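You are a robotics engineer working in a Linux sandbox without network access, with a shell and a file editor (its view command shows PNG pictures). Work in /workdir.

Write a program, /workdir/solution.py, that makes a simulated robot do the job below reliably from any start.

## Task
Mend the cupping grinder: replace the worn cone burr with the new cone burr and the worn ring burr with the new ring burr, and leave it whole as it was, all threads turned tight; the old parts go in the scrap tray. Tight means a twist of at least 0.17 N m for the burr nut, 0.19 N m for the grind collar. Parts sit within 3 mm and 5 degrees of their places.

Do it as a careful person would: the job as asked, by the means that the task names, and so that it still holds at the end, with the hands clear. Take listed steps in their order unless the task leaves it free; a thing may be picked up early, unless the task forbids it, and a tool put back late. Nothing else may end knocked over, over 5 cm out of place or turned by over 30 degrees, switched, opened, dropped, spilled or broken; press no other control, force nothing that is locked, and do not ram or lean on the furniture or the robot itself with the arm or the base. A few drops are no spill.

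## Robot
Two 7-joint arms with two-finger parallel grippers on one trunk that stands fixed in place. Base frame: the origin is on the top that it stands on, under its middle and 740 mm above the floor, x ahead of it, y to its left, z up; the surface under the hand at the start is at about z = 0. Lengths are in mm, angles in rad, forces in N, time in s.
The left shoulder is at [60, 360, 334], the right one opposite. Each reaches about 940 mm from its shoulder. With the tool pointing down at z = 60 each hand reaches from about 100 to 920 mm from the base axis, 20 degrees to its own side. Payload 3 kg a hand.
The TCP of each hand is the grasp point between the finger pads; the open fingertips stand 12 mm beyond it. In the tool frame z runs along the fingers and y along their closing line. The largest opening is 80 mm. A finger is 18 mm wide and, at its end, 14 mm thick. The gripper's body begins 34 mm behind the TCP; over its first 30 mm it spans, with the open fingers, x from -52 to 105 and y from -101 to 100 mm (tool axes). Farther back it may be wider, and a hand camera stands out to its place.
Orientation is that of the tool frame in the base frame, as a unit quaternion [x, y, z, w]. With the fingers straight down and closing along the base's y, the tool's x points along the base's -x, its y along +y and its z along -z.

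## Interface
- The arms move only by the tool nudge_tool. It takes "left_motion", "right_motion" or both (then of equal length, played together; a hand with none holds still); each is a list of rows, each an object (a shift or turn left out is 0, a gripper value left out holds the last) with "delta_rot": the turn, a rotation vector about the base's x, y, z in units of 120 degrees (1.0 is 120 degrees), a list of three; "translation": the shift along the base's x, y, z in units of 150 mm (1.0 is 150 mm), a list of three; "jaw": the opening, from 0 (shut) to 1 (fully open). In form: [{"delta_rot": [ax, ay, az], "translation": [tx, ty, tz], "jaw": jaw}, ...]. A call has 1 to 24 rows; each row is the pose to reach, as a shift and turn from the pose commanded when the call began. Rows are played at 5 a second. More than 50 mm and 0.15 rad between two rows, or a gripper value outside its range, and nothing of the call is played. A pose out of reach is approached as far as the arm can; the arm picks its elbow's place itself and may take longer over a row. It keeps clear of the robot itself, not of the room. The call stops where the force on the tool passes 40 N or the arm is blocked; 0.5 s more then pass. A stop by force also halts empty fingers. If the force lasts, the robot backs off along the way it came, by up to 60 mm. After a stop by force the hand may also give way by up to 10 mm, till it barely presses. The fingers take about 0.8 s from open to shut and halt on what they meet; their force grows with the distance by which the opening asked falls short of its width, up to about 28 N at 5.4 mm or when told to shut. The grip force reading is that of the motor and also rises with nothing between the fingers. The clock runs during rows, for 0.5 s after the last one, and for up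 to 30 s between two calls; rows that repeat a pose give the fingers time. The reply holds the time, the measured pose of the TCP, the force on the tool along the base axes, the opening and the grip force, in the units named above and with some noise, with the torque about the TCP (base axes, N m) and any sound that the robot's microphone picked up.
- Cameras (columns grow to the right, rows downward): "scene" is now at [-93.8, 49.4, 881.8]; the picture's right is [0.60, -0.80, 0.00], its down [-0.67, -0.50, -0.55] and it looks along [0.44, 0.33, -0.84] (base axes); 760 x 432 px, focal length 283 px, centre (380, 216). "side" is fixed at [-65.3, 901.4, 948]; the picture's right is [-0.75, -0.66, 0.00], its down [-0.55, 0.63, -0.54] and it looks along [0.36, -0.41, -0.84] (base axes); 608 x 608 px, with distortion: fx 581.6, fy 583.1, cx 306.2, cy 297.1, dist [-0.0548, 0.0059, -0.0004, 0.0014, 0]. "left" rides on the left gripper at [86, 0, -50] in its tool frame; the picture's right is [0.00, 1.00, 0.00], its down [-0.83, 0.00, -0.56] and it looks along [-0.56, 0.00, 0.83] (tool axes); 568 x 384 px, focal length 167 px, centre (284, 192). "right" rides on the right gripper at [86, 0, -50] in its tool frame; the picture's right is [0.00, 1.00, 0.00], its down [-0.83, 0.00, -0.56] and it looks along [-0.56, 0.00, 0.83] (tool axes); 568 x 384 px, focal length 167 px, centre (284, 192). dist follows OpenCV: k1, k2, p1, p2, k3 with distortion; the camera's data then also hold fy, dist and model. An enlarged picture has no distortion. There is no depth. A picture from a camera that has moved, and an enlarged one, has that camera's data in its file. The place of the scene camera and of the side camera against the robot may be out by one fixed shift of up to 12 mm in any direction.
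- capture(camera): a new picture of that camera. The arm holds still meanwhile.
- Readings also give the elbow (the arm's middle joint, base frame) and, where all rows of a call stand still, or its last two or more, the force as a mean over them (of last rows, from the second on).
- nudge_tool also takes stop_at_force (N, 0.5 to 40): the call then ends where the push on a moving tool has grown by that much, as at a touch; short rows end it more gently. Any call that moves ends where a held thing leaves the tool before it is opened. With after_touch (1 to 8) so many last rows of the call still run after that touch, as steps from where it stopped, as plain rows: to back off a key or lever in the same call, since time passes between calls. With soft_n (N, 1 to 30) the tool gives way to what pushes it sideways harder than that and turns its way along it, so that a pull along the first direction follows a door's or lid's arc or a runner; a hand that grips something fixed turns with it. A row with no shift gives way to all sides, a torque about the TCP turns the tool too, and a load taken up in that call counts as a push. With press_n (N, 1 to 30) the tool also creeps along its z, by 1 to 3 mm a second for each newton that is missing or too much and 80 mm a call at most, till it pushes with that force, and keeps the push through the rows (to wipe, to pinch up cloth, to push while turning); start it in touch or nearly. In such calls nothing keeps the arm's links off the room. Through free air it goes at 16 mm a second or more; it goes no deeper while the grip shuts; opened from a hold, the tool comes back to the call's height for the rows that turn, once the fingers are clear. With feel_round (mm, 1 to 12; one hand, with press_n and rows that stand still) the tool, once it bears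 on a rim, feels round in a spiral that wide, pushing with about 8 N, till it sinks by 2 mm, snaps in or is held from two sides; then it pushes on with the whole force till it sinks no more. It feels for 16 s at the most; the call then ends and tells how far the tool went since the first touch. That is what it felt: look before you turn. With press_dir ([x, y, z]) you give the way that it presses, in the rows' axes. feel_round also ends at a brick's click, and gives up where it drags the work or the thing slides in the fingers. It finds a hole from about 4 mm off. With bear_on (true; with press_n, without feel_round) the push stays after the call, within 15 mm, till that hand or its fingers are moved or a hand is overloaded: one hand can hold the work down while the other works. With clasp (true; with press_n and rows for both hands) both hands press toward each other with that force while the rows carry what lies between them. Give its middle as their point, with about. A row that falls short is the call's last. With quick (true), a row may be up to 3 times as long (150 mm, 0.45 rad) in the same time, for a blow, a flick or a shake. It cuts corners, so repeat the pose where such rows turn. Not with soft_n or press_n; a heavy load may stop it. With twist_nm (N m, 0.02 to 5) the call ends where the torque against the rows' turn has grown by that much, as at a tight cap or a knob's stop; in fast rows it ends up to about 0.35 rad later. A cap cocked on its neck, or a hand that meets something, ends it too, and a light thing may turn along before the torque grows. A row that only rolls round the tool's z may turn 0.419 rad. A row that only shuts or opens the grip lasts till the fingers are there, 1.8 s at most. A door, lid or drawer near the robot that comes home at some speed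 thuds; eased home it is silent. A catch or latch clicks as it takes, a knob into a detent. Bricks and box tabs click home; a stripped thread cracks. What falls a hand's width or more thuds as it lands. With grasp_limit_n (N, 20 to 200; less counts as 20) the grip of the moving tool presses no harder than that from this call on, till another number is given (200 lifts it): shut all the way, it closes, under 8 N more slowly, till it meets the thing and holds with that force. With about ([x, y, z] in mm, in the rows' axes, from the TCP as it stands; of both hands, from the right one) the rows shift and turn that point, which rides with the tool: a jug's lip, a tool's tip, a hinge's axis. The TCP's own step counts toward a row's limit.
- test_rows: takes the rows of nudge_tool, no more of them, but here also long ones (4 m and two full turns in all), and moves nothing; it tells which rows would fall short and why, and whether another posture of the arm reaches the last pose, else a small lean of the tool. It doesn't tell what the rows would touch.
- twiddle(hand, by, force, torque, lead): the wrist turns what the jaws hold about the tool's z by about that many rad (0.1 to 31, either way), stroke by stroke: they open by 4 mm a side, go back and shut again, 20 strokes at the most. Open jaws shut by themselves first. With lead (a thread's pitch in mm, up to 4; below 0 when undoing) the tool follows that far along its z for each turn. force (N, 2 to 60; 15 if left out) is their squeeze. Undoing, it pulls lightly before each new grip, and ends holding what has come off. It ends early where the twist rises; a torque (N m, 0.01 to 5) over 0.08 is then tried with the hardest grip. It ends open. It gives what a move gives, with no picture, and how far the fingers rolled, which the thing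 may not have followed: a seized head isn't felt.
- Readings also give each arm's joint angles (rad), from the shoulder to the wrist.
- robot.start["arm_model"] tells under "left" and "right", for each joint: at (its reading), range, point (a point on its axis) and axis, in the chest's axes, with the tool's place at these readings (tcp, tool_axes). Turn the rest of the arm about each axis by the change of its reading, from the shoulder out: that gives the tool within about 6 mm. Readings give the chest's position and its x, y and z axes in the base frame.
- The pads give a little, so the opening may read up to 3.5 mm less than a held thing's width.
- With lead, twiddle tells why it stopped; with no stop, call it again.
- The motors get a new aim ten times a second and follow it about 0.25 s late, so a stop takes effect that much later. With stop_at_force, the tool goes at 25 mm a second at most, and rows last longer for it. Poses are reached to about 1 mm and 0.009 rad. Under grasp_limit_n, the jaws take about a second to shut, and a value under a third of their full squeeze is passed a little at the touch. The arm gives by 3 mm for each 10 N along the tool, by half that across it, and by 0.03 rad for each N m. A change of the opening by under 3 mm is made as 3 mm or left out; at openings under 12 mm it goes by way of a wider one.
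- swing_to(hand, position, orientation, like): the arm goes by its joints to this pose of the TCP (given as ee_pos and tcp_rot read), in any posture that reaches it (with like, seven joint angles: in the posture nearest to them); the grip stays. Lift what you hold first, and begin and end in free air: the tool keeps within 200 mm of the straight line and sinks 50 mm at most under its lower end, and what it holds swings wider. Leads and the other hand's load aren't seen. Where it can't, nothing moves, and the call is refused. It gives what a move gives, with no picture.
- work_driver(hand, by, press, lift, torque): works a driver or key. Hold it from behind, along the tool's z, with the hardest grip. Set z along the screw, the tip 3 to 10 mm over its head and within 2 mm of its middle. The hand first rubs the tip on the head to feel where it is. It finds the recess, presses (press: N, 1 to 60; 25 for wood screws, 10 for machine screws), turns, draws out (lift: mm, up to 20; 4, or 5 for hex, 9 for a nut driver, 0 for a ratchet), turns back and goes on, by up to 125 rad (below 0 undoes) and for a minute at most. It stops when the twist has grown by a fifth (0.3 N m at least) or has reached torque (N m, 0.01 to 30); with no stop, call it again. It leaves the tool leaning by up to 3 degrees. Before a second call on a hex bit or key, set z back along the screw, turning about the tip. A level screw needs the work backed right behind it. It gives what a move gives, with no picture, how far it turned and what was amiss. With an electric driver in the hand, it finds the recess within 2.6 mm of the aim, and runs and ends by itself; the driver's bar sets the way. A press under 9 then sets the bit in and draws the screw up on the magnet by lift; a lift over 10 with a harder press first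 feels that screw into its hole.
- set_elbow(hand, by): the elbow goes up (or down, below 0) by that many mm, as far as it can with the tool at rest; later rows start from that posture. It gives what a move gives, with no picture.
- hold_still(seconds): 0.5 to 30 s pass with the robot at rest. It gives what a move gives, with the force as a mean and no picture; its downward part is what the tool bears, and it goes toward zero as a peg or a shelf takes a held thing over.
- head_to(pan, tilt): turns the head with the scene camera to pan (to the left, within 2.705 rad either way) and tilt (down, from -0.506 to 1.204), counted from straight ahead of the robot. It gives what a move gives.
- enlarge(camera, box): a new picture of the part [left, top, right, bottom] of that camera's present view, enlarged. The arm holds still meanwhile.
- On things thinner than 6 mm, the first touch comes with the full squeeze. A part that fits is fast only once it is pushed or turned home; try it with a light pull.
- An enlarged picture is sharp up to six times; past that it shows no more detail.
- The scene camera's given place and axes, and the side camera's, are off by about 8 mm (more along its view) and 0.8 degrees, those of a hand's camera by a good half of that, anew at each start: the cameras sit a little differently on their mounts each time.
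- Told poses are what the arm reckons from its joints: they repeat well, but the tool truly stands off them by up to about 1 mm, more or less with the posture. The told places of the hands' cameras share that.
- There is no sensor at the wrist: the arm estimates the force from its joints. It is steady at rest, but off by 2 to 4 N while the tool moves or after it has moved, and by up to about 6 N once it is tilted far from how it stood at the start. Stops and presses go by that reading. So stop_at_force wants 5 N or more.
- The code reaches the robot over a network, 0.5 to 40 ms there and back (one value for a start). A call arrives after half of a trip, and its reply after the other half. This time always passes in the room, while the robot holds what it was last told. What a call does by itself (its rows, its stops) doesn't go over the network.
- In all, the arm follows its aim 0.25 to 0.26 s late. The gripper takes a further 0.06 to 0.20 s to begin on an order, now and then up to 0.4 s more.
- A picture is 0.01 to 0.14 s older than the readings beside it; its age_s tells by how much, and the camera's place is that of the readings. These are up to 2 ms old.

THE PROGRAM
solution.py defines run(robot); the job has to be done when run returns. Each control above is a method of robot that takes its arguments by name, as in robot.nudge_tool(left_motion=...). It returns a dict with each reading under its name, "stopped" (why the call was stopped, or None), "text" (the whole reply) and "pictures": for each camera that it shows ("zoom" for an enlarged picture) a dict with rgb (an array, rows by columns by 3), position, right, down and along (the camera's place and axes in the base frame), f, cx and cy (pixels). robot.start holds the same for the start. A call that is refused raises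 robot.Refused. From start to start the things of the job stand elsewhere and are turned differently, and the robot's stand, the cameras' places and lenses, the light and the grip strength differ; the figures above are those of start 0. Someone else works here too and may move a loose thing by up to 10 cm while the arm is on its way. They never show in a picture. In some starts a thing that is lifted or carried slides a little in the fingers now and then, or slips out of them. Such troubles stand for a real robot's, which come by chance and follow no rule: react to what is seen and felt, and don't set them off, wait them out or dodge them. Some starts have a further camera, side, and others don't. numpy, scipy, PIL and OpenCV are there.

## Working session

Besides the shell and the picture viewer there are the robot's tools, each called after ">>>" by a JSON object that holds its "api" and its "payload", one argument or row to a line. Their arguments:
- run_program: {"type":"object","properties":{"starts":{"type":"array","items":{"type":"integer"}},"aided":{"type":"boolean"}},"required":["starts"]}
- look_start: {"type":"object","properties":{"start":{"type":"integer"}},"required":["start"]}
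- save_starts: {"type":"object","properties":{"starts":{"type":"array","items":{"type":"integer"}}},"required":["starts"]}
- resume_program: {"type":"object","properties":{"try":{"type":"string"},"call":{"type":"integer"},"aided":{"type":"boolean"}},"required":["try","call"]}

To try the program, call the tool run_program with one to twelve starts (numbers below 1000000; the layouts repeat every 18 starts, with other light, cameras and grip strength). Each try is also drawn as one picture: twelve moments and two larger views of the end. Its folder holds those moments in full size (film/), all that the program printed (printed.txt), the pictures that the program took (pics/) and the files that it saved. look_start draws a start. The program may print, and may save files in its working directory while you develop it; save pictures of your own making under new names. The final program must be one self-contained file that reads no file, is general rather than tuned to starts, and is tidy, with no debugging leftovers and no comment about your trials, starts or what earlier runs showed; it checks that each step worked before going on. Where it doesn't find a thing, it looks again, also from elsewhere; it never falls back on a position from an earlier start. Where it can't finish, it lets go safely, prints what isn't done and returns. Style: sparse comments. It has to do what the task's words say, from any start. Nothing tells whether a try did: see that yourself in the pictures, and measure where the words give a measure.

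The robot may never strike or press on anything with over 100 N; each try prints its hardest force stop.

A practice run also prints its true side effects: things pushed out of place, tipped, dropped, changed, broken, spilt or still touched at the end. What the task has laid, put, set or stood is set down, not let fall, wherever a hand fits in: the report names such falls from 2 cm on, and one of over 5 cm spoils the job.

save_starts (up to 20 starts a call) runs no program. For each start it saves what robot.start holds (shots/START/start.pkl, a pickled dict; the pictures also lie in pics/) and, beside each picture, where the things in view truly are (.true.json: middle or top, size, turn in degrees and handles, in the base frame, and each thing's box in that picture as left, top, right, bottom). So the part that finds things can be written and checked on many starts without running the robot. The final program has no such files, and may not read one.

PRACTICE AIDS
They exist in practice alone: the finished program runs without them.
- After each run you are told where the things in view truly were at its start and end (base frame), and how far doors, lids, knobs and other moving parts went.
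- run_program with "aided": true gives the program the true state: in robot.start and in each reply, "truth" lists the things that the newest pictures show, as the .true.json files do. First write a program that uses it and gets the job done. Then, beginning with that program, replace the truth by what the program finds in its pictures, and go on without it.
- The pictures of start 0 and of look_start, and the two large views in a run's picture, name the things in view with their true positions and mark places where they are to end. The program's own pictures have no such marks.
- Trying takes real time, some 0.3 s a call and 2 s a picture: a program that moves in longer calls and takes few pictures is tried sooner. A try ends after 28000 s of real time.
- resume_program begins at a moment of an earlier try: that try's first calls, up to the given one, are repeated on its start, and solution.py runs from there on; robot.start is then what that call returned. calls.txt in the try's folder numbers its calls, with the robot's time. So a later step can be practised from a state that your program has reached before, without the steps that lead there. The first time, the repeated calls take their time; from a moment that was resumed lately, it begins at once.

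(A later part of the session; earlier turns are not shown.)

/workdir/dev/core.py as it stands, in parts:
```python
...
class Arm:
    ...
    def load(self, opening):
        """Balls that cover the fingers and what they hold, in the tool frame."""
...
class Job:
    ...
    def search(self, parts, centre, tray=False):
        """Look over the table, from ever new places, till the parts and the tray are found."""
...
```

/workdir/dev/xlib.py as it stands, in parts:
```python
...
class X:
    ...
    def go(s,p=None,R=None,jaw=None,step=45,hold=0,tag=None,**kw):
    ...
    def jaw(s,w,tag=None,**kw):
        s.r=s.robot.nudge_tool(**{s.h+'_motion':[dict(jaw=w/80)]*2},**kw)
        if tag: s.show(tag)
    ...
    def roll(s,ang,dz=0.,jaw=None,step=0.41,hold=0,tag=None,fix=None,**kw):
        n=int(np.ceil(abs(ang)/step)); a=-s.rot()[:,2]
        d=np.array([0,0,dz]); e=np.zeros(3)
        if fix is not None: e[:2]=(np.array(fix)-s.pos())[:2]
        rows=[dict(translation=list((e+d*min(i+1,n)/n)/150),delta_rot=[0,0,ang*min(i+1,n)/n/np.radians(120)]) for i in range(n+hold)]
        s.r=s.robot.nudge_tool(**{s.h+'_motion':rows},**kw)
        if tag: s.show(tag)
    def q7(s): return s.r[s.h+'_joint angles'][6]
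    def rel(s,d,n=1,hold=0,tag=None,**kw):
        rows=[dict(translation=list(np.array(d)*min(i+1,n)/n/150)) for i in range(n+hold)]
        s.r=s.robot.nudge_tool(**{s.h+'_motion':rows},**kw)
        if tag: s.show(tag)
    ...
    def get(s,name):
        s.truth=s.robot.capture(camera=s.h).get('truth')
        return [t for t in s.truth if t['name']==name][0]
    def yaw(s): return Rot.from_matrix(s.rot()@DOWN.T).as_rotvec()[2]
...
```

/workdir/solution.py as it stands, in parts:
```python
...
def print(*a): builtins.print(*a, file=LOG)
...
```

```bash
cd /workdir; cat > dev/e9.py <<'E'
def run(robot):
    s=X(robot,'left'); N='grind collar'; w=58
    def say(tag):
        t=s.get(N); r=s.r
        print(f"{tag} hand={np.degrees(s.yaw()):.1f} part={t['yaw']} Tz={r['left_torque'][2]} o={r['left_opening']} g={r['left_grip_force']} {(r['stopped'] or '')[:70]}",[l for l in r['text'].split('\n') if 'heard' in l or 'sound' in l or 'crack' in l])
    def test(tag):
        a=s.r['left_torque'][2]; s.jaw(w+14); print('  held twist',tag,round(a-s.r['left_torque'][2],3)); s.jaw(0)
    say('start'); s.roll(-0.15); say('near')
    for i in range(9):
        s.roll(-0.04); say('in')
    test('in')
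    for i in range(5):
        s.roll(-0.05); say('more')
    test('more')
    for i in range(8):
        s.roll(0.03); say('out')
    s.roll(0.4); say('loose')
    s.roll(-2.0); say('fast'); test('fast')
    for i in range(8):
        s.roll(0.03); say('out')
E
cat dev/xlib.py dev/e9.py > solution.py
```

```text
(no output)
```

>>> {"api": "resume_program", "payload": {
  "try": "020_start36",
  "call": 467,
  "aided": true
}}

```text
start 36: the program ran to its end; ended at 717 s after 74 calls; force stops 2, the hardest at 42 N; side effects: burr collar is still touched; picture: runs/021_start36/film.png
truly, at the start (base frame, mm): new cone burr middle [181.0, 697.0, 11.0], turned -49.0 degrees; new ring burr middle [368.0, 564.0, 11.0], turned 19.0 degrees; bean hopper middle [356.0, 400.0, 196.0], turned -90.0 degrees; hopper lid middle [356.0, 400.0, 245.0], turned -90.0 degrees; grind collar middle [356.0, 400.0, 144.0], turned -90.0 degrees; scrap tray top [320.0, 207.0, 4.0], turned -73.0 degrees
truly, at the end (base frame, mm): new cone burr middle [356.0, 401.0, 140.0], turned 161.0 degrees; new ring burr middle [356.0, 401.0, 140.0], turned -89.0 degrees; bean hopper middle [216.0, 60.0, 42.0], turned -30.0 degrees; hopper lid middle [496.0, 81.0, 14.0], turned -135.0 degrees; burr nut middle [356.0, 400.0, 158.0], turned -19.0 degrees; grind collar middle [356.0, 400.0, 144.0], turned 51.0 degrees; scrap tray top [320.0, 207.0, 4.0], turned -73.0 degrees; scrap tray middle [320.0, 207.0, 11.0], turned -73.0 degrees; grinder leaflet middle [616.0, 431.0, 133.0], turned -98.0 degrees
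start hand=120.1 part=58.0 Tz=0.06 o=58.7 g=22.0  []
near hand=112.2 part=50.0 Tz=0.34 o=58.7 g=21.8  []
in hand=109.8 part=48.0 Tz=0.32 o=58.7 g=22.1  []
in hand=107.7 part=46.0 Tz=0.32 o=58.7 g=21.6  []
in hand=105.3 part=44.0 Tz=0.25 o=58.7 g=21.8  []
in hand=103.0 part=41.0 Tz=0.29 o=58.7 g=22.0  []
in hand=101.4 part=41.0 Tz=0.65 o=58.7 g=22.2  []
in hand=99.1 part=41.0 Tz=0.44 o=58.8 g=21.6  []
in hand=96.5 part=41.0 Tz=0.46 o=58.8 g=22.2  []
in hand=94.3 part=41.0 Tz=0.47 o=58.8 g=21.4  []
in hand=91.9 part=41.0 Tz=0.43 o=58.7 g=22.4  []
  held twist in 0.42
more hand=88.8 part=41.0 Tz=0.33 o=58.2 g=21.1  []
more hand=86.3 part=41.0 Tz=0.64 o=57.8 g=21.2  []
more hand=83.5 part=41.0 Tz=0.81 o=58.2 g=21.6  []
more hand=80.8 part=41.0 Tz=0.72 o=58.7 g=22.0  []
more hand=77.9 part=41.0 Tz=0.51 o=58.8 g=21.6  []
  held twist more 0.46
out hand=77.8 part=42.0 Tz=-0.27 o=58.8 g=22.1  []
out hand=79.4 part=44.0 Tz=-0.29 o=58.8 g=22.3  []
out hand=81.2 part=46.0 Tz=-0.26 o=58.8 g=21.8  []
out hand=82.9 part=47.0 Tz=-0.21 o=58.8 g=22.3  []
out hand=84.7 part=49.0 Tz=-0.16 o=58.8 g=21.9  []
out hand=86.5 part=51.0 Tz=-0.16 o=58.8 g=22.0  []
out hand=88.1 part=53.0 Tz=-0.12 o=58.8 g=22.0  []
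out hand=90.1 part=55.0 Tz=-0.09 o=58.8 g=22.1  []
loose hand=113.6 part=78.0 Tz=0.01 o=58.8 g=22.1  []
fast hand=60.9 part=41.0 Tz=0.2 o=58.2 g=20.8 stopped in row 4 (left hand): the force on the tool passed its limit a []
  held twist fast 0.35
out hand=61.7 part=41.0 Tz=-0.39 o=58.1 g=21.6  []
out hand=63.5 part=42.0 Tz=-0.27 o=58.0 g=20.9  []
out hand=64.9 part=43.0 Tz=-0.36 o=57.8 g=20.5  []
out hand=66.6 part=44.0 Tz=-0.28 o=57.8 g=21.0  []
out hand=68.2 part=46.0 Tz=-0.31 o=57.8 g=20.3  []
out hand=70.0 part=48.0 Tz=-0.27 o=57.8 g=20.5  []
out hand=71.9 part=50.0 Tz=-0.21 o=57.8 g=20.6  []
out hand=73.7 part=51.0 Tz=-0.22 o=57.8 g=20.6  []
```

```bash
cd /workdir; cat > dev/e9.py <<'E'
def run(robot):
    s=X(robot,'left'); N='burr nut'; w=22
    def say(tag):
        t=s.get(N); r=s.r
        print(f"{tag} hand={np.degrees(s.yaw()):.1f} part={t['yaw']} Tz={r['left_torque'][2]} o={r['left_opening']} g={r['left_grip_force']} {(r['stopped'] or '')[:70]}",[l for l in r['text'].split('\n') if 'heard' in l or 'sound' in l or 'crack' in l])
        return t['yaw']
    def test(tag):
        a=s.r['left_torque'][2]; s.jaw(w+14); b=a-s.r['left_torque'][2]; s.jaw(0); print('  held twist',tag,round(b,2),'part',s.get(N)['yaw'],'o',s.r['left_opening'])
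    y=say('start')
    d=(y-150)%360
    print('to go',d); s.roll(-np.radians(d),dz=-0.5); say('near')
    for i in range(14):
        s.roll(-0.08); test('in')
    s.jaw(w+14); s.roll(2.5); s.jaw(0)
    for i in range(5):
        s.roll(-0.35,step=0.175); test('more')
    for i in range(12):
        s.roll(0.09); test('out')
E
cat dev/xlib.py dev/e9.py > solution.py
```

```text
(no output)
```

>>> {"api": "resume_program", "payload": {
  "try": "020_start47",
  "call": 343,
  "aided": true
}}

```text
start 47: the program ran to its end; ended at 586 s after 131 calls; force stops 0; side effects: burr nut is still touched; picture: runs/022_start47/film.png
truly, at the start (base frame, mm): new cone burr middle [313.0, 520.0, 11.0], turned 172.0 degrees; new ring burr middle [97.0, 481.0, 11.0], turned -171.0 degrees; bean hopper middle [356.0, 200.0, 196.0], turned -90.0 degrees; hopper lid middle [356.0, 200.0, 245.0], turned -90.0 degrees; grind collar middle [356.0, 200.0, 144.0], turned -90.0 degrees; scrap tray top [414.0, -77.0, 4.0], turned -92.0 degrees
truly, at the end (base frame, mm): new cone burr middle [356.0, 200.0, 140.0], turned -22.0 degrees; new ring burr middle [97.0, 481.0, 11.0], turned -171.0 degrees; bean hopper middle [177.0, 140.0, 42.0], turned -60.0 degrees; hopper lid middle [235.0, 20.0, 14.0], turned -106.0 degrees; burr nut middle [356.0, 200.0, 158.0], turned 163.0 degrees; grind collar middle [356.0, 60.0, 21.0], turned -89.0 degrees; worn cone burr middle [413.0, -107.0, 15.0], turned 120.0 degrees; worn ring burr middle [408.0, -54.0, 15.0], turned -105.0 degrees; scrap tray top [414.0, -77.0, 4.0], turned -92.0 degrees; grinder leaflet middle [600.0, 121.0, 133.0], turned -92.0 degrees; scrap tray middle [414.0, -77.0, 11.0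], turned -92.0 degrees
start hand=58.2 part=24.0 Tz=-0.03 o=21.8 g=39.5  []
to go 234.0
near hand=-176.1 part=151.0 Tz=0.16 o=21.8 g=39.3  []
  held twist in 0.01 part 146.0 o 21.8
  held twist in 0.06 part 142.0 o 21.8
  held twist in -0.01 part 138.0 o 21.8
  held twist in -0.1 part 133.0 o 21.8
  held twist in 0.01 part 129.0 o 21.8
  held twist in 0.1 part 124.0 o 21.8
  held twist in 0.17 part 120.0 o 21.8
  held twist in 0.14 part 117.0 o 21.8
  held twist in 0.23 part 113.0 o 21.8
  held twist in 0.34 part 110.0 o 21.8
  held twist in 0.4 part 108.0 o 21.8
  held twist in 0.37 part 106.0 o 21.8
  held twist in 0.35 part 106.0 o 22.1
  held twist in 0.25 part 105.0 o 22.1
  held twist more 0.25 part 105.0 o 22.1
  held twist more 0.29 part 105.0 o 21.8
  held twist more 0.2 part 105.0 o 22.1
  held twist more 0.27 part 105.0 o 22.1
  held twist more 0.14 part 105.0 o 21.8
  held twist out -0.37 part 105.0 o 21.8
  held twist out -0.34 part 110.0 o 21.8
  held twist out -0.03 part 115.0 o 21.8
  held twist out -0.06 part 120.0 o 21.8
  held twist out -0.09 part 125.0 o 21.8
  held twist out -0.06 part 130.0 o 21.8
  held twist out -0.01 part 136.0 o 21.8
  held twist out 0.03 part 141.0 o 21.8
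  held twist out -0.01 part 146.0 o 21.8
  held twist out 0.0 part 152.0 o 21.8
  held twist out 0.05 part 158.0 o 21.8
  held twist out -0.02 part 163.0 o 21.8
```

```bash
cd /workdir; for s in 36 38 40 50 51 52 53; do echo "== $s"; awk '/^install .*burr nut/{f=1} /^install .*new ring/{f=0} f' runs/020_start$s/log.txt | awk '/^screw_on/{f=1} f' | python3 -c "
import sys,re
prev=None;out=[]
for l in sys.stdin:
    m=re.search(r'rz=(\S+).*Tz=(\S+) o=(\S+)',l)
    if 'slips' in l: out.append('<'+l.split()[1][0]+' '+l.split('yaw=')[1].split()[0]+'>')
    if not m: continue
    if 'jaw=36' in l and prev is not None: out.append('%.2f'%(prev-float(m[2])))
    if 'STOP' in l: out.append('STOP')
    prev=float(m[2])
print(' '.join(out))"; done; python3 - <<'E'
import pickle,glob
for f in sorted(glob.glob('/workdir/shots/*/start.pkl'))[:3]:
    s=pickle.load(open(f,'rb')); print([k for k in s]); break
E
head -c 1500 runs/020_start36/calls.txt
```

```text
== 36
0.05 -0.01 -0.04 -0.02 -0.02 0.02 0.06 0.03 -0.02 0.15 STOP <T -103.0> 0.09 <T -105.0> 0.21 <T -107.0>
== 38
0.06 -0.03 -0.02 0.02 0.18 -0.02 0.01 0.04 0.02 <T 63.0> STOP <T 63.0> -0.07 <T 60.0>
== 40
-0.08 0.04 0.04 0.00 -0.03 0.01 -0.02 0.13 <T 88.0> 0.14 <T 85.0> 0.23 <T 83.0>
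== 50
-0.04 0.13 0.00 -0.10 -0.06 -0.04 0.00 0.19 STOP 0.25 STOP <F 124.0> 0.15 <F 124.0> -0.12 <F 122.0> STOP <F 121.0> 0.07 <F 121.0> -0.02 <F 119.0> STOP <F 119.0> 0.02 <F 118.0>
== 51
-0.14 -0.05 -0.08 0.01 0.09 -0.05 0.00 -0.04 0.29 0.23 <F 141.0> STOP <F 140.0> 0.22 <F 139.0> 0.31 <F 137.0> 0.15 <F 136.0> 0.12 <F 136.0> -0.05 <F 135.0>
== 52
-0.01 0.05 -0.02 -0.06 -0.02 0.01 -0.02 -0.01 <F 139.0> 0.05 <F 137.0> -0.19 <F 136.0> -0.02 <F 135.0> -0.09 <F 134.0> -0.04 <F 133.0>
== 53
-0.03 -0.06 0.00 -0.02 0.02 0.01 -0.01 <F 168.0> 0.10 <F -10.0> -0.08 <F -13.0> -0.09 <F -14.0> -0.01 <F -15.0> -0.05 <F -17.0> 0.03 <F -17.0>
['stopped', 'text', 'time', 'left_ee_pos', 'left_tcp_rot', 'left_contact_force', 'left_torque', 'left_opening', 'left_grip_force', 'left_joint angles', 'left_elbow', 'right_ee_pos', 'right_tcp_rot', 'right_contact_force', 'right_torque', 'right_opening', 'right_grip_force', 'right_joint angles', 'right_elbow', 'chest position', 'chest axes', 'head pan, tilt', 'pictures', 'arm_model']
1 3.4 s swing_to
2 5.7 s swing_to
3 7.8 s swing_to
4 10.1 s swing_to
5 11.1 s head_to
6 11.2 s capture
7 11.2 s enlarge
8 13.9 s swing_to
9 16.1 s swing_to
10 16.1 s enlarge
11 19.8 s swing_to
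12 19.9 s enlarge
13 21.2 s swing_to
14 21.3 s enlarge
15 27.2 s swing_to
16 27.3 s enlarge
17 28.5 s swing_to
18 28.6 s enlarge
19 32.2 s swing_to
20 32.3 s enlarge
21 32.6 s enlarge
22 33.0 s enlarge
23 33.3 s enlarge
24 33.5 s enlarge
25 33.7 s enlarge
26 33.8 s enlarge
27 34.0 s enlarge
28 34.2 s enlarge
29 35.8 s swing_to
30 35.8 s enlarge
31 37.3 s nudge_tool
32 38.0 s nudge_tool
33 38.8 s nudge_tool
34 40.5 s nudge_tool
35 41.3 s nudge_tool
36 42.0 s nudge_tool
37 43.2 s nudge_tool
38 44.3 s nudge_tool
39 44.4 s enlarge
40 47.0 s swing_to
41 48.2 s swing_to
42 48.2 s enlarge
43 49.0 s nudge_tool
44 51.0 s nudge_tool
45 52.5 s nudge_tool
46 53.7 s nudge_tool
47 55.0 s nudge_tool
48 55.1 s enlarge
49 56.7 s swing_to
50 59.6 s swing_to
51 62.4 s swing_to
52 64.9 s swing_to
53 67.3 s swing_to
54 70.3 s swing_to
55 70.3 s enlarge
56 74.0 s swing_to
57 74.0 s enlarge
58 75.6 s swing_to
59 75.7 s enlarge
60 79.8 s swing_to
61 79.8 s enlarge
62 81.2 s swing_to
63 81.2 s enlarge
64 85.4 s swing_to
65 87.7 s swing_to
66 89.8 s swing_to
67 91.8 s swing_to
68 93.7 s swing_to
69 93.7 s enlarge
70 96.3 s swing_to
71 97.4 s swing_to
72 97.4 s enlarge
73 99.1 s nudge_tool
74 99.8 s nudge_tool
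75 101.6 s nudge_tool
76 102.3 s nudge_tool
77 103.7 s nudge_tool
78 104.8 s nudge_tool
79 104.9 s enlar
```

```bash
cd /workdir; sed -n 424,431p runs/020_start36/log.txt | cut -c1-150; cat > dev/e9.py <<'E'
def run(robot):
    s=X(robot,'left'); N='burr nut'; w=22; G=[356.4,400.6]
    def y(): return s.get(N)['yaw']
    def test():
        a=s.r['left_torque'][2]; s.jaw(w+14); b=a-s.r['left_torque'][2]; s.jaw(0); return round(b,2)
    def wind(): s.jaw(w+14); s.roll(1.0-s.q7(),fix=G); s.go([G[0],G[1],164.3]); s.jaw(0)
    print('start',y(),s.r['left_grip_force'],s.q7()); wind(); s.roll(0.8); print('loose',y())
    o=[]
    for i in range(16):
        s.roll(-0.07); o.append((y(),test()))
    print(o)
    for step in (0.06,0.12,0.2,0.3,0.41):
        wind(); s.roll(0.7); a=y(); o=[]
        for k in range(3):
            s.roll(-1.3,step=step); st=bool(s.r['stopped']); o.append((y(),test(),st))
        print('step',step,'from',a,o,s.r['left_grip_force'])
    for tq in (0.25,0.5):
        wind(); s.roll(0.9); a=y(); s.jaw(w+10); s.roll(-1.0)
        s.r=robot.twiddle(hand='left',by=4,force=40,torque=tq,lead=1.25); print('twiddle',tq,a,y(),s.r['text'].split('\n')[-1][:200],s.r['stopped'])
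E
cat dev/xlib.py dev/e9.py > solution.py
```

```text
  #388 t=554 l n1 d=[0.0 0.0 0.0] rz=-0.13 p=[356.3 400.4 164.1] yaw=1.31 tilt=0.002 F=[0.5 1.0 1.2] Tz=-0.19 o=22.0 m=0.02  
  #389 t=555 l n1 d=[0.0 0.0 0.0] rz=-0.13 p=[356.4 400.4 164.1] yaw=1.19 tilt=0.003 F=[2.6 1.5 -0.2] Tz=0.19 o=22.3 m=0.02  
  #390 t=556 l n1 d=[0.0 0.0 0.0] rz=-0.13 p=[356.5 400.4 164.1] yaw=1.06 tilt=0.003 F=[1.5 0.5 -0.4] Tz=0.05 o=22.5 m=0.02  
   slips True [356.0, 400.0, 158.0] yaw=-107.0 tilt=0
  #392 t=558 l n10 d=[0.0 0.0 -0.8] rz=-4.03 p=[357.3 400.0 163.4] yaw=-2.98 tilt=0.004 F=[5.9 -3.5 0.6] Tz=0.09 o=22.1 m=0.02  
  #393 t=560 l n2 d=[0.0 0.0 0.0] rz=0.00 jaw=30 p=[357.3 400.0 163.3] yaw=-2.98 tilt=0.004 F=[1.9 -0.4 0.8] Tz=-0.02 o=30.0 m=0.02  
  #394 t=561 l n4 d=[0.0 0.0 50.0] rz=0.00 p=[355.4 401.1 212.8] yaw=-2.98 tilt=0.004 F=[1.7 2.6 -0.3] Tz=0.04 o=30.0 m=0.05  
  V395 burr nut half=20 got=[356.4 400.9 151.0] truth=[356.0, 400.0, 158.0] yaw=-107.0 tilt=0 err=[0.4 0.9 0.0]
```

>>> {"api": "resume_program", "payload": {
  "try": "020_start36",
  "call": 392,
  "aided": true
}}

```text
start 36: the program crashed; ended at 561 s after 3 calls; force stops 0; side effects: none; picture: runs/023_start36/film.png
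truly, at the start (base frame, mm): new cone burr middle [181.0, 697.0, 11.0], turned -49.0 degrees; new ring burr middle [368.0, 564.0, 11.0], turned 19.0 degrees; bean hopper middle [356.0, 400.0, 196.0], turned -90.0 degrees; hopper lid middle [356.0, 400.0, 245.0], turned -90.0 degrees; grind collar middle [356.0, 400.0, 144.0], turned -90.0 degrees; scrap tray top [320.0, 207.0, 4.0], turned -73.0 degrees
truly, at the end (base frame, mm): new cone burr middle [356.0, 401.0, 140.0], turned 161.0 degrees; new ring burr middle [368.0, 564.0, 11.0], turned 19.0 degrees; bean hopper middle [216.0, 60.0, 42.0], turned -30.0 degrees; hopper lid middle [496.0, 81.0, 14.0], turned -135.0 degrees; burr nut middle [356.0, 400.0, 158.0], turned -19.0 degrees; grind collar middle [357.0, 41.0, 21.0], turned 179.0 degrees; worn cone burr middle [329.0, 179.0, 15.0], turned -45.0 degrees; worn ring burr middle [306.0, 226.0, 15.0], turned 90.0 degrees; scrap tray top [320.0, 207.0, 4.0], turned -73.0 degrees; scrap tray middle [320.0, 207.0, 11.0], turned -73.0 degrees; grinder leaflet middle [616.0, 431.0, 133.0], turned -98.0 degrees
start -19.0 21.5 -3.644
Traceback (most recent call last):
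  File "solution.py", line 110, in run
    print('start',y(),s.r['left_grip_force'],s.q7()); wind(); s.roll(0.8); print('loose',y())
                                                      ~~~~^^
  File "solution.py", line 109, in wind
    def wind(): s.jaw(w+14); s.roll(1.0-s.q7(),fix=G); s.go([G[0],G[1],164.3]); s.jaw(0)
                             ~~~~~~^^^^^^^^^^^^^^^^^^
  File "solution.py", line 52, in roll
    if fix is not None: e[:2]=(np.array(fix)-s.pos())[:2]
                               ~~~~~~~~~~~~~^~~~~~~~
ValueError: operands could not be broadcast together with shapes (2,) (3,)
```

```bash
cd /workdir; sed -i 's/G=\[356.4,400.6\]/G=[356.4,400.6,0]/' dev/e9.py; cat dev/xlib.py dev/e9.py > solution.py
```

```text
(no output)
```

>>> {"api": "resume_program", "payload": {
  "try": "020_start36",
  "call": 392,
  "aided": true
}}

```text
start 36: the program ran to its end; ended at 765 s after 182 calls; force stops 0; side effects: none; picture: runs/024_start36/film.png
truly, at the start (base frame, mm): new cone burr middle [181.0, 697.0, 11.0], turned -49.0 degrees; new ring burr middle [368.0, 564.0, 11.0], turned 19.0 degrees; bean hopper middle [356.0, 400.0, 196.0], turned -90.0 degrees; hopper lid middle [356.0, 400.0, 245.0], turned -90.0 degrees; grind collar middle [356.0, 400.0, 144.0], turned -90.0 degrees; scrap tray top [320.0, 207.0, 4.0], turned -73.0 degrees
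truly, at the end (base frame, mm): new cone burr middle [356.0, 401.0, 140.0], turned 161.0 degrees; new ring burr middle [368.0, 564.0, 11.0], turned 19.0 degrees; bean hopper middle [216.0, 60.0, 42.0], turned -30.0 degrees; hopper lid middle [496.0, 81.0, 14.0], turned -135.0 degrees; burr nut middle [356.0, 400.0, 158.0], turned -18.0 degrees; grind collar middle [357.0, 41.0, 21.0], turned 179.0 degrees; worn cone burr middle [329.0, 179.0, 15.0], turned -45.0 degrees; worn ring burr middle [306.0, 226.0, 15.0], turned 90.0 degrees; scrap tray top [320.0, 207.0, 4.0], turned -73.0 degrees; scrap tray middle [320.0, 207.0, 11.0], turned -73.0 degrees; grinder leaflet middle [616.0, 431.0, 133.0], turned -98.0 degrees
start -19.0 21.5 -3.644
loose -18.0
[(-19.0, 0.19), (-19.0, 0.16), (-19.0, 0.09), (-19.0, 0.1), (-19.0, 0.05), (-19.0, 0.01), (-19.0, 0.2), (-19.0, 0.25), (-19.0, 0.17), (-19.0, 0.2), (-19.0, 0.09), (-19.0, 0.14), (-19.0, -0.01), (-19.0, 0.07), (-19.0, 0.14), (-19.0, 0.16)]
step 0.06 from -19.0 [(-19.0, 0.01, False), (-19.0, 0.17, False), (-19.0, -0.07, False)] 21.7
step 0.12 from -19.0 [(-19.0, 0.14, False), (-19.0, -0.1, False), (-19.0, 0.13, False)] 22.0
step 0.2 from -19.0 [(-19.0, 0.08, False), (-19.0, 0.09, False), (-19.0, 0.11, False)] 21.8
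step 0.3 from -19.0 [(-19.0, 0.03, False), (-19.0, -0.05, False), (-19.0, 0.01, False)] 21.6
step 0.41 from -19.0 [(-19.0, 0.01, False), (-19.0, -0.11, False), (-19.0, 0.05, False)] 21.8
twiddle 0.25 -19.0 -19.0 stopped: the twist at the wrist rose to the torque asked for the twist at the wrist rose to the torque asked for
twiddle 0.5 -18.0 -18.0 strokes: 2 None
```

```bash
cd /workdir; for s in 42 44 49; do echo "== $s"; tail -9 runs/020_start$s/log.txt | cut -c1-200; done; echo; grep -n -B8 -A6 "left the tool" runs/020_start41/log.txt | cut -c1-200 | head -60; grep -c "left the tool" runs/020*/log.txt
```

```text
== 42
  #141 t=205 l n6 d=[0.0 0.0 61.0] rz=0.00 p=[355.7 -0.1 191.1] yaw=-2.09 tilt=0.007 F=[-0.8 0.8 -0.8] Tz=0.02 o=30.0 m=0.53 STOP stopped in row 4 (left hand): the held thing left the tool; the comman
recover ['worn ring burr'] #141 real=265 cpu=13
  #142 t=207 l n2 d=[0.0 0.0 40.0] rz=0.00 jaw=80 p=[355.1 -0.7 231.4] yaw=-2.09 tilt=0.009 F=[-0.1 -0.7 -1.1] Tz=0.01 o=79.7 m=0.57  
search ['', '[355.6 -0.5 166.7]'] #142 real=266 cpu=13
  #143 t=209 l swing e=[-0.0 0.1 0.0] dq=0.01 p=[395.5 62.6 360.0] yaw=-3.07 tilt=0.004 F=[-1.4 -0.5 0.0] Tz=-0.02 o=79.7 m=0.69  
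  V144 worn ring burr half=280 got=None truth=[356.0, 0.0, 140.0] yaw=-91.0 tilt=0 err=
scrap ['worn ring burr'] #144 real=270 cpu=13
take ['worn ring burr', ''] #144 real=272 cpu=15
TRACE run:1483 > run:1354 > work:1347 > persist:1462 > persist:1339 > g:1453 > scrap:1315 > fetch:1295 > g:1453 > take:1114 > sight:1096 > travel:801
== 44
  #140 t=201 l n6 d=[0.0 0.0 61.0] rz=0.00 p=[305.6 50.2 214.5] yaw=-1.05 tilt=0.004 F=[-2.6 -0.7 -1.5] Tz=0.12 o=12.2 m=0.35 STOP stopped in row 6 (left hand): the held thing left the tool; the comma
recover ['worn ring burr'] #140 real=249 cpu=12
  #141 t=202 l n2 d=[0.0 0.0 40.0] rz=0.00 jaw=80 p=[305.0 50.4 255.2] yaw=-1.05 tilt=0.010 F=[-1.7 -1.1 -0.9] Tz=0.13 o=80.0 m=0.39  
search ['', '[305.8 49.9 189.8]'] #141 real=250 cpu=12
  #142 t=206 l swing e=[0.3 -0.4 0.1] dq=0.01 p=[346.0 112.5 360.1] yaw=-3.07 tilt=0.004 F=[-2.9 -1.4 0.2] Tz=0.07 o=80.0 m=0.50  
  V143 worn ring burr half=280 got=None truth=[306.0, 50.0, 140.0] yaw=-90.0 tilt=0 err=
scrap ['worn ring burr'] #143 real=255 cpu=13
take ['worn ring burr', ''] #143 real=257 cpu=15
TRACE run:1483 > run:1354 > work:1347 > persist:1462 > persist:1339 > g:1453 > scrap:1315 > fetch:1295 > g:1453 > take:1114 > sight:1096 > travel:801
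== 49
  #154 t=233 l n2 d=[0.0 0.0 40.0] rz=0.00 jaw=80 p=[255.7 50.7 240.7] yaw=-2.10 tilt=0.009 F=[0.4 0.3 -0.7] Tz=-0.19 o=79.9 m=0.30  
search ['', '[255.9 50.4 176.0]'] #154 real=307 cpu=18
  #155 t=235 l swing e=[-0.2 0.4 -0.1] dq=0.01 p=[341.5 9.5 399.9] yaw=-2.45 tilt=0.000 F=[0.5 -0.5 -0.6] Tz=-0.15 o=79.9 m=0.68  
  #156 t=237 l swing e=[-0.4 -0.0 0.2] dq=0.03 p=[303.1 85.0 197.2] yaw=-2.82 tilt=0.597 F=[0.2 0.7 -0.5] Tz=-0.13 o=79.9 m=0.61  
  #157 t=240 l swing e=[-0.2 0.0 0.3] dq=0.02 p=[295.7 109.5 360.3] yaw=3.12 tilt=0.006 F=[0.3 0.9 -1.1] Tz=-0.16 o=79.9 m=0.42  
  V158 worn ring burr half=280 got=None truth=[256.0, 51.0, 140.0] yaw=-90.0 tilt=0 err=
scrap ['worn ring burr'] #158 real=317 cpu=19
take ['worn ring burr', ''] #158 real=318 cpu=20
TRACE run:1483 > run:1354 > work:1347 > persist:1462 > persist:1339 > g:1453 > scrap:1315 > fetch:1295 > g:1453 > take:1114 > sight:1096 > travel:801

126-  #111 t=155 r n12 d=[0.0 0.0 0.0] rz=-4.79 p=[355.9 100.9 161.0] yaw=-0.37 tilt=0.002 F=[0.5 -0.8 -0.3] Tz=-0.18 o=72.6 m=0.62  
127-  #112 t=156 r n1 d=[-0.3 -0.9 -0.1] rz=-0.00 p=[355.9 100.4 161.2] yaw=-0.36 tilt=0.002 F=[1.1 -0.3 -0.8] Tz=-0.07 o=72.6 m=0.63  
128-  #113 t=157 r n2 d=[0.0 0.0 0.0] rz=0.00 jaw=0 p=[355.1 100.2 161.2] yaw=-0.36 tilt=0.000 F=[1.4 2.6 -1.3] Tz=-0.08 o=58.7 m=0.63  
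129-  #114 t=160 r n12 d=[0.0 0.0 1.5] rz=4.79 p=[355.7 100.2 162.6] yaw=-1.85 tilt=0.002 F=[1.6 -0.1 1.8] Tz=-0.02 o=58.7 m=0.61  
130-  #115 t=161 r n4 d=[0.0 0.0 4.0] rz=0.00 p=[355.8 100.2 165.9] yaw=-1.85 tilt=0.002 F=[1.2 -0.4 -1.1] Tz=-0.22 o=58.7 m=0.61  
131-  #116 t=163 r n5 d=[0.0 0.0 57.3] rz=0.00 p=[355.0 99.5 223.3] yaw=-1.85 tilt=0.002 F=[0.1 -0.2 -0.9] Tz=-0.20 o=58.7 m=0.51  
132-  V117 held grind collar moved=[0.2 -0.0 -0.6] tilt=0.0 (was 0.1) s=0.75 truth moved=[-0.1 0.2 0.6] [355.0, 99.0, 210.0] yaw=-52.0 tilt=0 lug=-65
133-set_down ['right', '[375.9 259.1 0.0]'] #117 real=206 cpu=9
134:  #118 t=165 r swing e=[0.2 -86.3 5.0] dq=0.60 p=[376.4 173.2 208.2] yaw=-2.00 tilt=0.010 F=[-0.8 -1.0 1.1] Tz=0.00 o=6.8 m=0.62 STOP stopped (right hand): the held thing left the tool; the comman
135-recover ['grind collar'] #118 real=209 cpu=9
136-  #119 t=166 r n2 d=[0.0 0.0 40.0] rz=0.00 jaw=80 p=[377.6 172.1 247.7] yaw=-2.00 tilt=0.007 F=[0.2 -1.4 0.6] Tz=-0.20 o=79.9 m=0.59  
137-search ['', '[375.9 172.9 175.0]'] #119 real=210 cpu=9
138-  #120 t=169 r swing e=[-0.0 0.3 0.1] dq=0.02 p=[415.8 176.1 360.1] yaw=-3.07 tilt=0.000 F=[0.1 -0.9 -0.1] Tz=-0.38 o=79.9 m=1.41  
139-  V121 grind collar half=280 got=None truth=[433.0, 711.0, 30.0] yaw=37.0 tilt=90 err=
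140-  V122 grind collar half=280 got=None truth=[433.0, 711.0, 30.0] yaw=37.0 tilt=90 err=
runs/020_start36/log.txt:0
runs/020_start38/log.txt:1
runs/020_start40/log.txt:0
runs/020_start41/log.txt:1
runs/020_start42/log.txt:1
runs/020_start44/log.txt:1
runs/020_start47/log.txt:0
runs/020_start49/log.txt:1
runs/020_start50/log.txt:0
runs/020_start51/log.txt:0
runs/020_start52/log.txt:0
runs/020_start53/log.txt:0
```

```bash
cd /workdir; for s in 42 44 49 38; do echo "== $s"; grep -B7 -A1 "left the tool" runs/020_start$s/log.txt | cut -c1-170; done; echo; for s in 36 40 47 50 51 52 53; do awk '/^scrap .*worn ring/{f=1} f' runs/020_start$s/log.txt | grep -m1 -B2 "held worn ring" | cut -c1-170; done
```

```text
== 42
  V134 worn ring burr half=20 got=None truth=[356.0, 0.0, 140.0] yaw=-90.0 tilt=0 err=
  #135 t=198 l n2 d=[0.0 0.0 0.0] rz=0.00 jaw=57 p=[355.9 -0.4 203.9] yaw=-2.09 tilt=0.000 F=[-2.1 0.1 -0.3] Tz=0.06 o=57.0 m=0.55  
  #136 t=199 l n1 d=[0.1 0.4 -28.4] rz=-0.00 p=[355.2 0.1 174.8] yaw=-2.09 tilt=0.002 F=[0.6 0.9 1.5] Tz=0.06 o=57.0 m=0.53  
  #137 t=200 l n1 d=[0.8 -0.1 0.7] rz=-0.00 p=[356.4 0.1 175.9] yaw=-2.10 tilt=0.002 F=[-0.2 1.6 -0.3] Tz=0.02 o=57.0 m=0.53  
  #138 t=202 l n6 d=[-0.0 -0.0 -22.4] rz=0.00 stop_at_force=6 p=[357.0 0.3 153.1] yaw=-2.10 tilt=0.003 F=[0.3 0.4 1.8] Tz=0.05 o=57.0 m=0.53  
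  #139 t=202 l n1 d=[-1.0 -0.3 0.4] rz=0.01 p=[356.1 0.4 153.3] yaw=-2.09 tilt=0.000 F=[0.6 0.2 1.5] Tz=0.06 o=57.0 m=0.53  
  #140 t=204 l n2 d=[0.0 0.0 0.0] rz=0.00 jaw=0 p=[356.0 0.4 153.4] yaw=-2.09 tilt=0.007 F=[0.5 -0.4 0.8] Tz=-0.04 o=43.5 m=0.52  
  #141 t=205 l n6 d=[0.0 0.0 61.0] rz=0.00 p=[355.7 -0.1 191.1] yaw=-2.09 tilt=0.007 F=[-0.8 0.8 -0.8] Tz=0.02 o=30.0 m=0.53 STOP stopped in row 4 (left hand): the held t
recover ['worn ring burr'] #141 real=265 cpu=13
== 44
  V133 worn ring burr half=20 got=None truth=[306.0, 50.0, 140.0] yaw=-90.0 tilt=0 err=
  #134 t=194 l swing e=[0.1 -0.1 -0.1] dq=0.04 p=[306.1 49.9 203.4] yaw=-1.05 tilt=0.002 F=[-1.9 -0.8 0.4] Tz=0.00 o=80.0 m=0.35  
  V135 worn ring burr half=20 got=None truth=[306.0, 50.0, 140.0] yaw=-90.0 tilt=0 err=
  #136 t=195 l n2 d=[0.0 0.0 0.0] rz=0.00 jaw=57 p=[306.2 49.9 203.4] yaw=-1.05 tilt=0.002 F=[-1.9 -0.7 0.6] Tz=-0.01 o=57.0 m=0.35  
  #137 t=196 l n1 d=[-0.2 0.1 -27.9] rz=0.00 p=[305.4 50.0 175.7] yaw=-1.05 tilt=0.002 F=[-1.7 -1.9 0.9] Tz=0.26 o=57.0 m=0.33  
  #138 t=198 l n6 d=[-0.0 -0.0 -22.2] rz=0.00 stop_at_force=6 p=[305.7 50.1 153.7] yaw=-1.05 tilt=0.002 F=[-2.3 1.6 1.9] Tz=0.22 o=57.0 m=0.31  
  #139 t=199 l n2 d=[0.0 0.0 0.0] rz=0.00 jaw=0 p=[305.7 50.1 153.7] yaw=-1.05 tilt=0.000 F=[-2.3 2.0 1.6] Tz=0.25 o=43.4 m=0.31  
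  #140 t=201 l n6 d=[0.0 0.0 61.0] rz=0.00 p=[305.6 50.2 214.5] yaw=-1.05 tilt=0.004 F=[-2.6 -0.7 -1.5] Tz=0.12 o=12.2 m=0.35 STOP stopped in row 6 (left hand): the held 
recover ['worn ring burr'] #140 real=249 cpu=12
== 49
  V146 worn ring burr half=20 got=[256.7 50.4 129.0] truth=[256.0, 50.0, 140.0] yaw=-90.0 tilt=0 err=[0.7 0.4 0.0]
  #147 t=226 l swing e=[0.3 0.6 0.7] dq=0.05 p=[256.9 50.9 204.2] yaw=-2.09 tilt=0.002 F=[0.6 0.1 0.2] Tz=-0.02 o=79.9 m=0.27  
  V148 worn ring burr half=20 got=None truth=[256.0, 50.0, 140.0] yaw=-90.0 tilt=0 err=
  #149 t=227 l n2 d=[0.0 0.0 0.0] rz=0.00 jaw=57 p=[256.7 50.8 203.8] yaw=-2.09 tilt=0.002 F=[0.8 -0.2 0.2] Tz=0.00 o=57.0 m=0.27  
  #150 t=228 l n1 d=[-0.7 -0.8 -28.3] rz=-0.00 p=[256.0 49.7 175.6] yaw=-2.09 tilt=0.002 F=[0.9 0.7 -0.6] Tz=0.00 o=57.0 m=0.25  
  #151 t=229 l n6 d=[-0.0 -0.0 -22.1] rz=0.00 stop_at_force=6 p=[256.0 49.6 153.6] yaw=-2.09 tilt=0.002 F=[-0.9 0.5 0.3] Tz=0.20 o=57.0 m=0.24  
  #152 t=231 l n2 d=[0.0 0.0 0.0] rz=0.00 jaw=0 p=[256.0 49.7 153.4] yaw=-2.09 tilt=0.002 F=[-1.0 0.3 0.2] Tz=0.20 o=43.7 m=0.24  
  #153 t=232 l n6 d=[0.0 0.0 61.0] rz=0.00 p=[255.8 50.2 200.4] yaw=-2.10 tilt=0.002 F=[0.6 -0.3 0.8] Tz=-0.32 o=6.8 m=0.26 STOP stopped in row 5 (left hand): the held th
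recover ['worn ring burr'] #153 real=306 cpu=18
== 38
   resists False [306.0, 50.0, 144.0] yaw=68.0 tilt=0
  #1175 t=1347 r n20 d=[0.0 0.0 -0.4] rz=-1.20 twist_nm=0.45 p=[323.1 51.2 154.6] yaw=-3.07 tilt=0.022 F=[4.3 1.2 -0.5] Tz=-0.19 o=55.1 m=0.59 STOP stopped in row 2 (righ
  #1176 t=1349 r n2 d=[0.0 0.0 0.0] rz=0.00 jaw=72 p=[323.5 51.4 154.6] yaw=-3.08 tilt=0.022 F=[-0.4 0.6 -0.8] Tz=0.01 o=72.2 m=0.59  
  #1177 t=1351 r n2 d=[0.0 0.0 0.0] rz=0.00 jaw=0 p=[325.7 51.2 154.6] yaw=-3.08 tilt=0.026 F=[5.0 1.0 -0.6] Tz=-0.17 o=53.0 m=0.60  
   resists False [306.0, 50.0, 144.0] yaw=68.0 tilt=0
  #1179 t=1352 r n20 d=[0.0 0.0 -0.4] rz=-1.20 twist_nm=0.45 p=[329.3 49.7 154.7] yaw=3.12 tilt=0.026 F=[3.4 0.4 -1.9] Tz=-0.11 o=50.1 m=0.60 STOP stopped in row 3 (right
  #1180 t=1354 r n2 d=[0.0 0.0 0.0] rz=0.00 jaw=72 p=[330.1 49.8 154.7] yaw=3.12 tilt=0.024 F=[-0.4 -0.2 -1.5] Tz=-0.22 o=72.4 m=0.60  
  #1181 t=1356 r n2 d=[0.0 0.0 0.0] rz=0.00 jaw=0 p=[344.2 46.8 157.5] yaw=3.11 tilt=0.028 F=[1.1 0.1 -1.0] Tz=-0.27 o=0.0 m=0.61 STOP stopped in row 2 (right hand): the 
recover ['grind collar'] #1181 real=1988 cpu=34

  #147 t=206 l n2 d=[0.0 0.0 0.0] rz=0.00 jaw=0 p=[356.4 400.1 153.4] yaw=1.05 tilt=0.002 F=[-0.8 0.5 -0.3] Tz=0.04 o=43.5 m=0.03  
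  #148 t=208 l n6 d=[0.0 0.0 61.0] rz=0.00 p=[355.4 400.2 215.2] yaw=1.05 tilt=0.002 F=[0.4 0.7 0.3] Tz=0.18 o=43.5 m=0.07  
  V149 held worn ring burr moved=[1.2 -0.3 -1.3] tilt=0.2 (was 0.0) s=0.69 truth moved=[0.1 0.2 -0.2] [355.0, 400.0, 202.0] yaw=-90.0 tilt=0 lug=90
  #137 t=192 r n2 d=[0.0 0.0 0.0] rz=0.00 jaw=0 p=[356.4 99.7 153.4] yaw=2.09 tilt=0.006 F=[-1.1 0.1 1.2] Tz=-0.09 o=43.6 m=0.80  
  #138 t=194 r n6 d=[0.0 0.0 61.0] rz=0.00 p=[356.3 99.9 214.8] yaw=2.09 tilt=0.006 F=[2.2 -0.6 -1.3] Tz=-0.21 o=43.6 m=0.83  
  V139 held worn ring burr moved=[1.0 0.2 -0.9] tilt=0.1 (was 0.2) s=0.79 truth moved=[-0.6 -0.2 0.4] [356.0, 101.0, 201.0] yaw=-90.0 tilt=0 lug=90
  #144 t=194 r n2 d=[0.0 0.0 0.0] rz=0.00 jaw=0 p=[355.8 200.4 153.5] yaw=-2.09 tilt=0.004 F=[0.7 1.2 0.6] Tz=0.06 o=43.5 m=0.59  
  #145 t=195 r n6 d=[0.0 0.0 61.0] rz=0.00 p=[355.5 200.5 214.8] yaw=-2.09 tilt=0.004 F=[-0.8 0.6 -1.4] Tz=-0.06 o=43.5 m=0.59  
  V146 held worn ring burr moved=[1.2 0.1 -1.6] tilt=0.1 (was 0.0) s=0.73 truth moved=[0.1 0.8 0.3] [356.0, 200.0, 201.0] yaw=-90.0 tilt=0 lug=90
  #150 t=209 l n2 d=[0.0 0.0 0.0] rz=0.00 jaw=0 p=[355.5 50.3 152.9] yaw=-2.09 tilt=0.008 F=[0.8 -3.2 1.2] Tz=-0.03 o=43.6 m=0.39  
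  #151 t=211 l n6 d=[0.0 0.0 61.0] rz=0.00 p=[354.7 50.6 214.5] yaw=-2.10 tilt=0.008 F=[-1.0 -1.6 -1.4] Tz=0.02 o=43.6 m=0.43  
  V152 held worn ring burr moved=[1.2 -0.8 -1.2] tilt=0.1 (was 0.0) s=0.81 truth moved=[-0.3 0.4 -0.4] [355.0, 50.0, 202.0] yaw=-90.0 tilt=0 lug=90
  #140 t=190 r n2 d=[0.0 0.0 0.0] rz=0.00 jaw=0 p=[355.9 100.0 153.1] yaw=-2.09 tilt=0.000 F=[-0.1 0.1 2.9] Tz=0.30 o=43.4 m=0.61  
  #141 t=192 r n6 d=[0.0 0.0 61.0] rz=0.00 p=[356.2 100.0 214.5] yaw=-2.09 tilt=0.000 F=[-0.4 1.6 -0.3] Tz=-0.14 o=43.4 m=0.54  
  V142 held worn ring burr moved=[3.1 -0.5 -1.4] tilt=0.2 (was 0.0) s=0.75 truth moved=[-0.1 -0.2 0.4] [356.0, 100.0, 201.0] yaw=-90.0 tilt=0 lug=90
  #136 t=204 r n2 d=[0.0 0.0 0.0] rz=0.00 jaw=0 p=[306.1 349.9 153.2] yaw=2.09 tilt=0.004 F=[-1.8 -1.2 -1.2] Tz=0.09 o=43.6 m=0.79  
  #137 t=205 r n6 d=[0.0 0.0 61.0] rz=0.00 p=[306.8 349.4 214.7] yaw=2.09 tilt=0.002 F=[-0.1 -0.7 -3.3] Tz=0.10 o=43.6 m=0.86  
  V138 held worn ring burr moved=[2.1 0.6 -1.5] tilt=0.4 (was 0.1) s=0.73 truth moved=[0.1 0.9 -0.5] [306.0, 349.0, 202.0] yaw=-90.0 tilt=0 lug=90
  #151 t=204 r n2 d=[0.0 0.0 0.0] rz=0.00 jaw=0 p=[306.0 150.3 153.6] yaw=-2.09 tilt=0.004 F=[-0.4 0.7 0.2] Tz=-0.05 o=43.6 m=0.69  
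  #152 t=205 r n6 d=[0.0 0.0 61.0] rz=0.00 p=[306.5 150.0 214.1] yaw=-2.09 tilt=0.004 F=[1.2 -0.2 -3.3] Tz=-0.19 o=43.6 m=0.65  
  V153 held worn ring burr moved=[0.8 -0.5 -0.4] tilt=1.6 (was 0.0) s=0.24 truth moved=[0.0 -0.5 0.5] [306.0, 150.0, 200.0] yaw=-90.0 tilt=0 lug=90
```

```bash
cd /workdir; cat > dev/e9.py <<'E'
def run(robot):
    s=X(robot,'left'); N='worn ring burr'
    def say(tag):
        t=s.get(N); r=s.r
        print(tag,r['left_ee_pos'],r['left_contact_force'],r['left_opening'],r['left_grip_force'],t['centre'],t['yaw'],t['tilt'],(r['stopped'] or '')[:60],[l for l in r['text'].split('\n') if 'heard' in l or 'thud' in l])
    say('start')
    for i in range(14):
        s.rel([0,0,3 if i<8 else 8]); say('up')
        if s.r['stopped']: break
E
cat dev/xlib.py dev/e9.py > solution.py
```

```text
(no output)
```

>>> {"api": "resume_program", "payload": {
  "try": "020_start42",
  "call": 140,
  "aided": true
}}

```text
start 42: the program ran to its end; ended at 216 s after 30 calls; force stops 0; side effects: worn ring is still touched; picture: runs/025_start42/film.png
truly, at the start (base frame, mm): new cone burr middle [250.0, 151.0, 11.0], turned -173.0 degrees; new ring burr middle [405.0, 106.0, 11.0], turned -103.0 degrees; bean hopper middle [356.0, 0.0, 196.0], turned -90.0 degrees; hopper lid middle [356.0, 0.0, 245.0], turned -90.0 degrees; grind collar middle [356.0, 0.0, 144.0], turned -90.0 degrees; scrap tray top [219.0, -202.0, 4.0], turned -69.0 degrees; grinder leaflet middle [586.0, 26.0, 133.0], turned -97.0 degrees
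truly, at the end (base frame, mm): new cone burr middle [250.0, 151.0, 11.0], turned -173.0 degrees; new ring burr middle [405.0, 106.0, 11.0], turned -103.0 degrees; bean hopper middle [415.0, -300.0, 42.0], turned 0.0 degrees; hopper lid middle [356.0, 261.0, 14.0], turned -75.0 degrees; burr nut middle [356.0, 0.0, 158.0], turned -90.0 degrees; grind collar middle [375.0, -159.0, 21.0], turned -113.0 degrees; worn cone burr middle [356.0, 0.0, 140.0], turned -90.0 degrees; worn ring burr middle [355.0, 0.0, 209.0], turned -91.0 degrees; scrap tray top [219.0, -202.0, 4.0], turned -69.0 degrees; grinder leaflet middle [586.0, 26.0, 133.0], turned -97.0 degrees; scrap tray middle [219.0, -202.0, 11.0], turned -69.0 degrees
start [355.9, 0.4, 153.5] [0.7, -0.5, 0.6] 43.5 23.7 [356.0, 0.0, 140.0] -90.0 0  []
up [356.0, 0.4, 156.4] [-0.2, -0.4, -0.4] 44.3 0.1 [356.0, 0.0, 140.0] -91.0 0  []
up [355.8, 0.6, 159.2] [0.0, 0.3, -1.9] 43.5 24.0 [356.0, 1.0, 143.0] -91.0 0  []
up [355.5, 0.2, 162.8] [0.2, 0.4, -2.4] 43.5 24.1 [356.0, 0.0, 146.0] -91.0 0  []
up [355.5, 0.4, 165.6] [-0.2, 0.1, -2.2] 43.5 23.5 [355.0, 0.0, 149.0] -91.0 0  []
up [355.7, 0.7, 168.6] [-0.4, -0.1, -2.3] 43.5 23.6 [355.0, 0.0, 152.0] -91.0 0  []
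up [355.2, 0.5, 171.6] [-0.6, -0.1, -2.1] 43.5 24.1 [355.0, 0.0, 155.0] -91.0 0  []
up [355.8, 0.4, 174.6] [0.1, 0.6, -2.0] 43.5 23.7 [356.0, 0.0, 158.0] -91.0 0  []
up [355.7, 0.6, 177.4] [0.3, 0.5, -2.6] 43.5 24.4 [356.0, 0.0, 161.0] -91.0 0  []
up [355.4, -0.1, 185.4] [0.3, 0.6, -2.2] 43.5 24.2 [355.0, 0.0, 169.0] -91.0 0  []
up [355.5, 0.1, 194.0] [0.2, 1.0, -2.3] 43.5 23.7 [355.0, 0.0, 177.0] -91.0 0  []
up [355.7, 0.4, 201.8] [0.0, 1.3, -2.6] 43.5 23.7 [356.0, 0.0, 185.0] -91.0 0  []
up [355.5, 0.5, 209.9] [0.0, 0.9, -2.5] 43.5 24.2 [355.0, 0.0, 194.0] -91.0 0  []
up [355.2, -0.2, 217.7] [0.0, 0.1, -2.5] 43.5 24.1 [355.0, 0.0, 201.0] -91.0 0  []
up [355.4, 0.2, 225.9] [-0.5, -0.7, -2.3] 43.5 24.1 [355.0, 0.0, 209.0] -91.0 0  []
```

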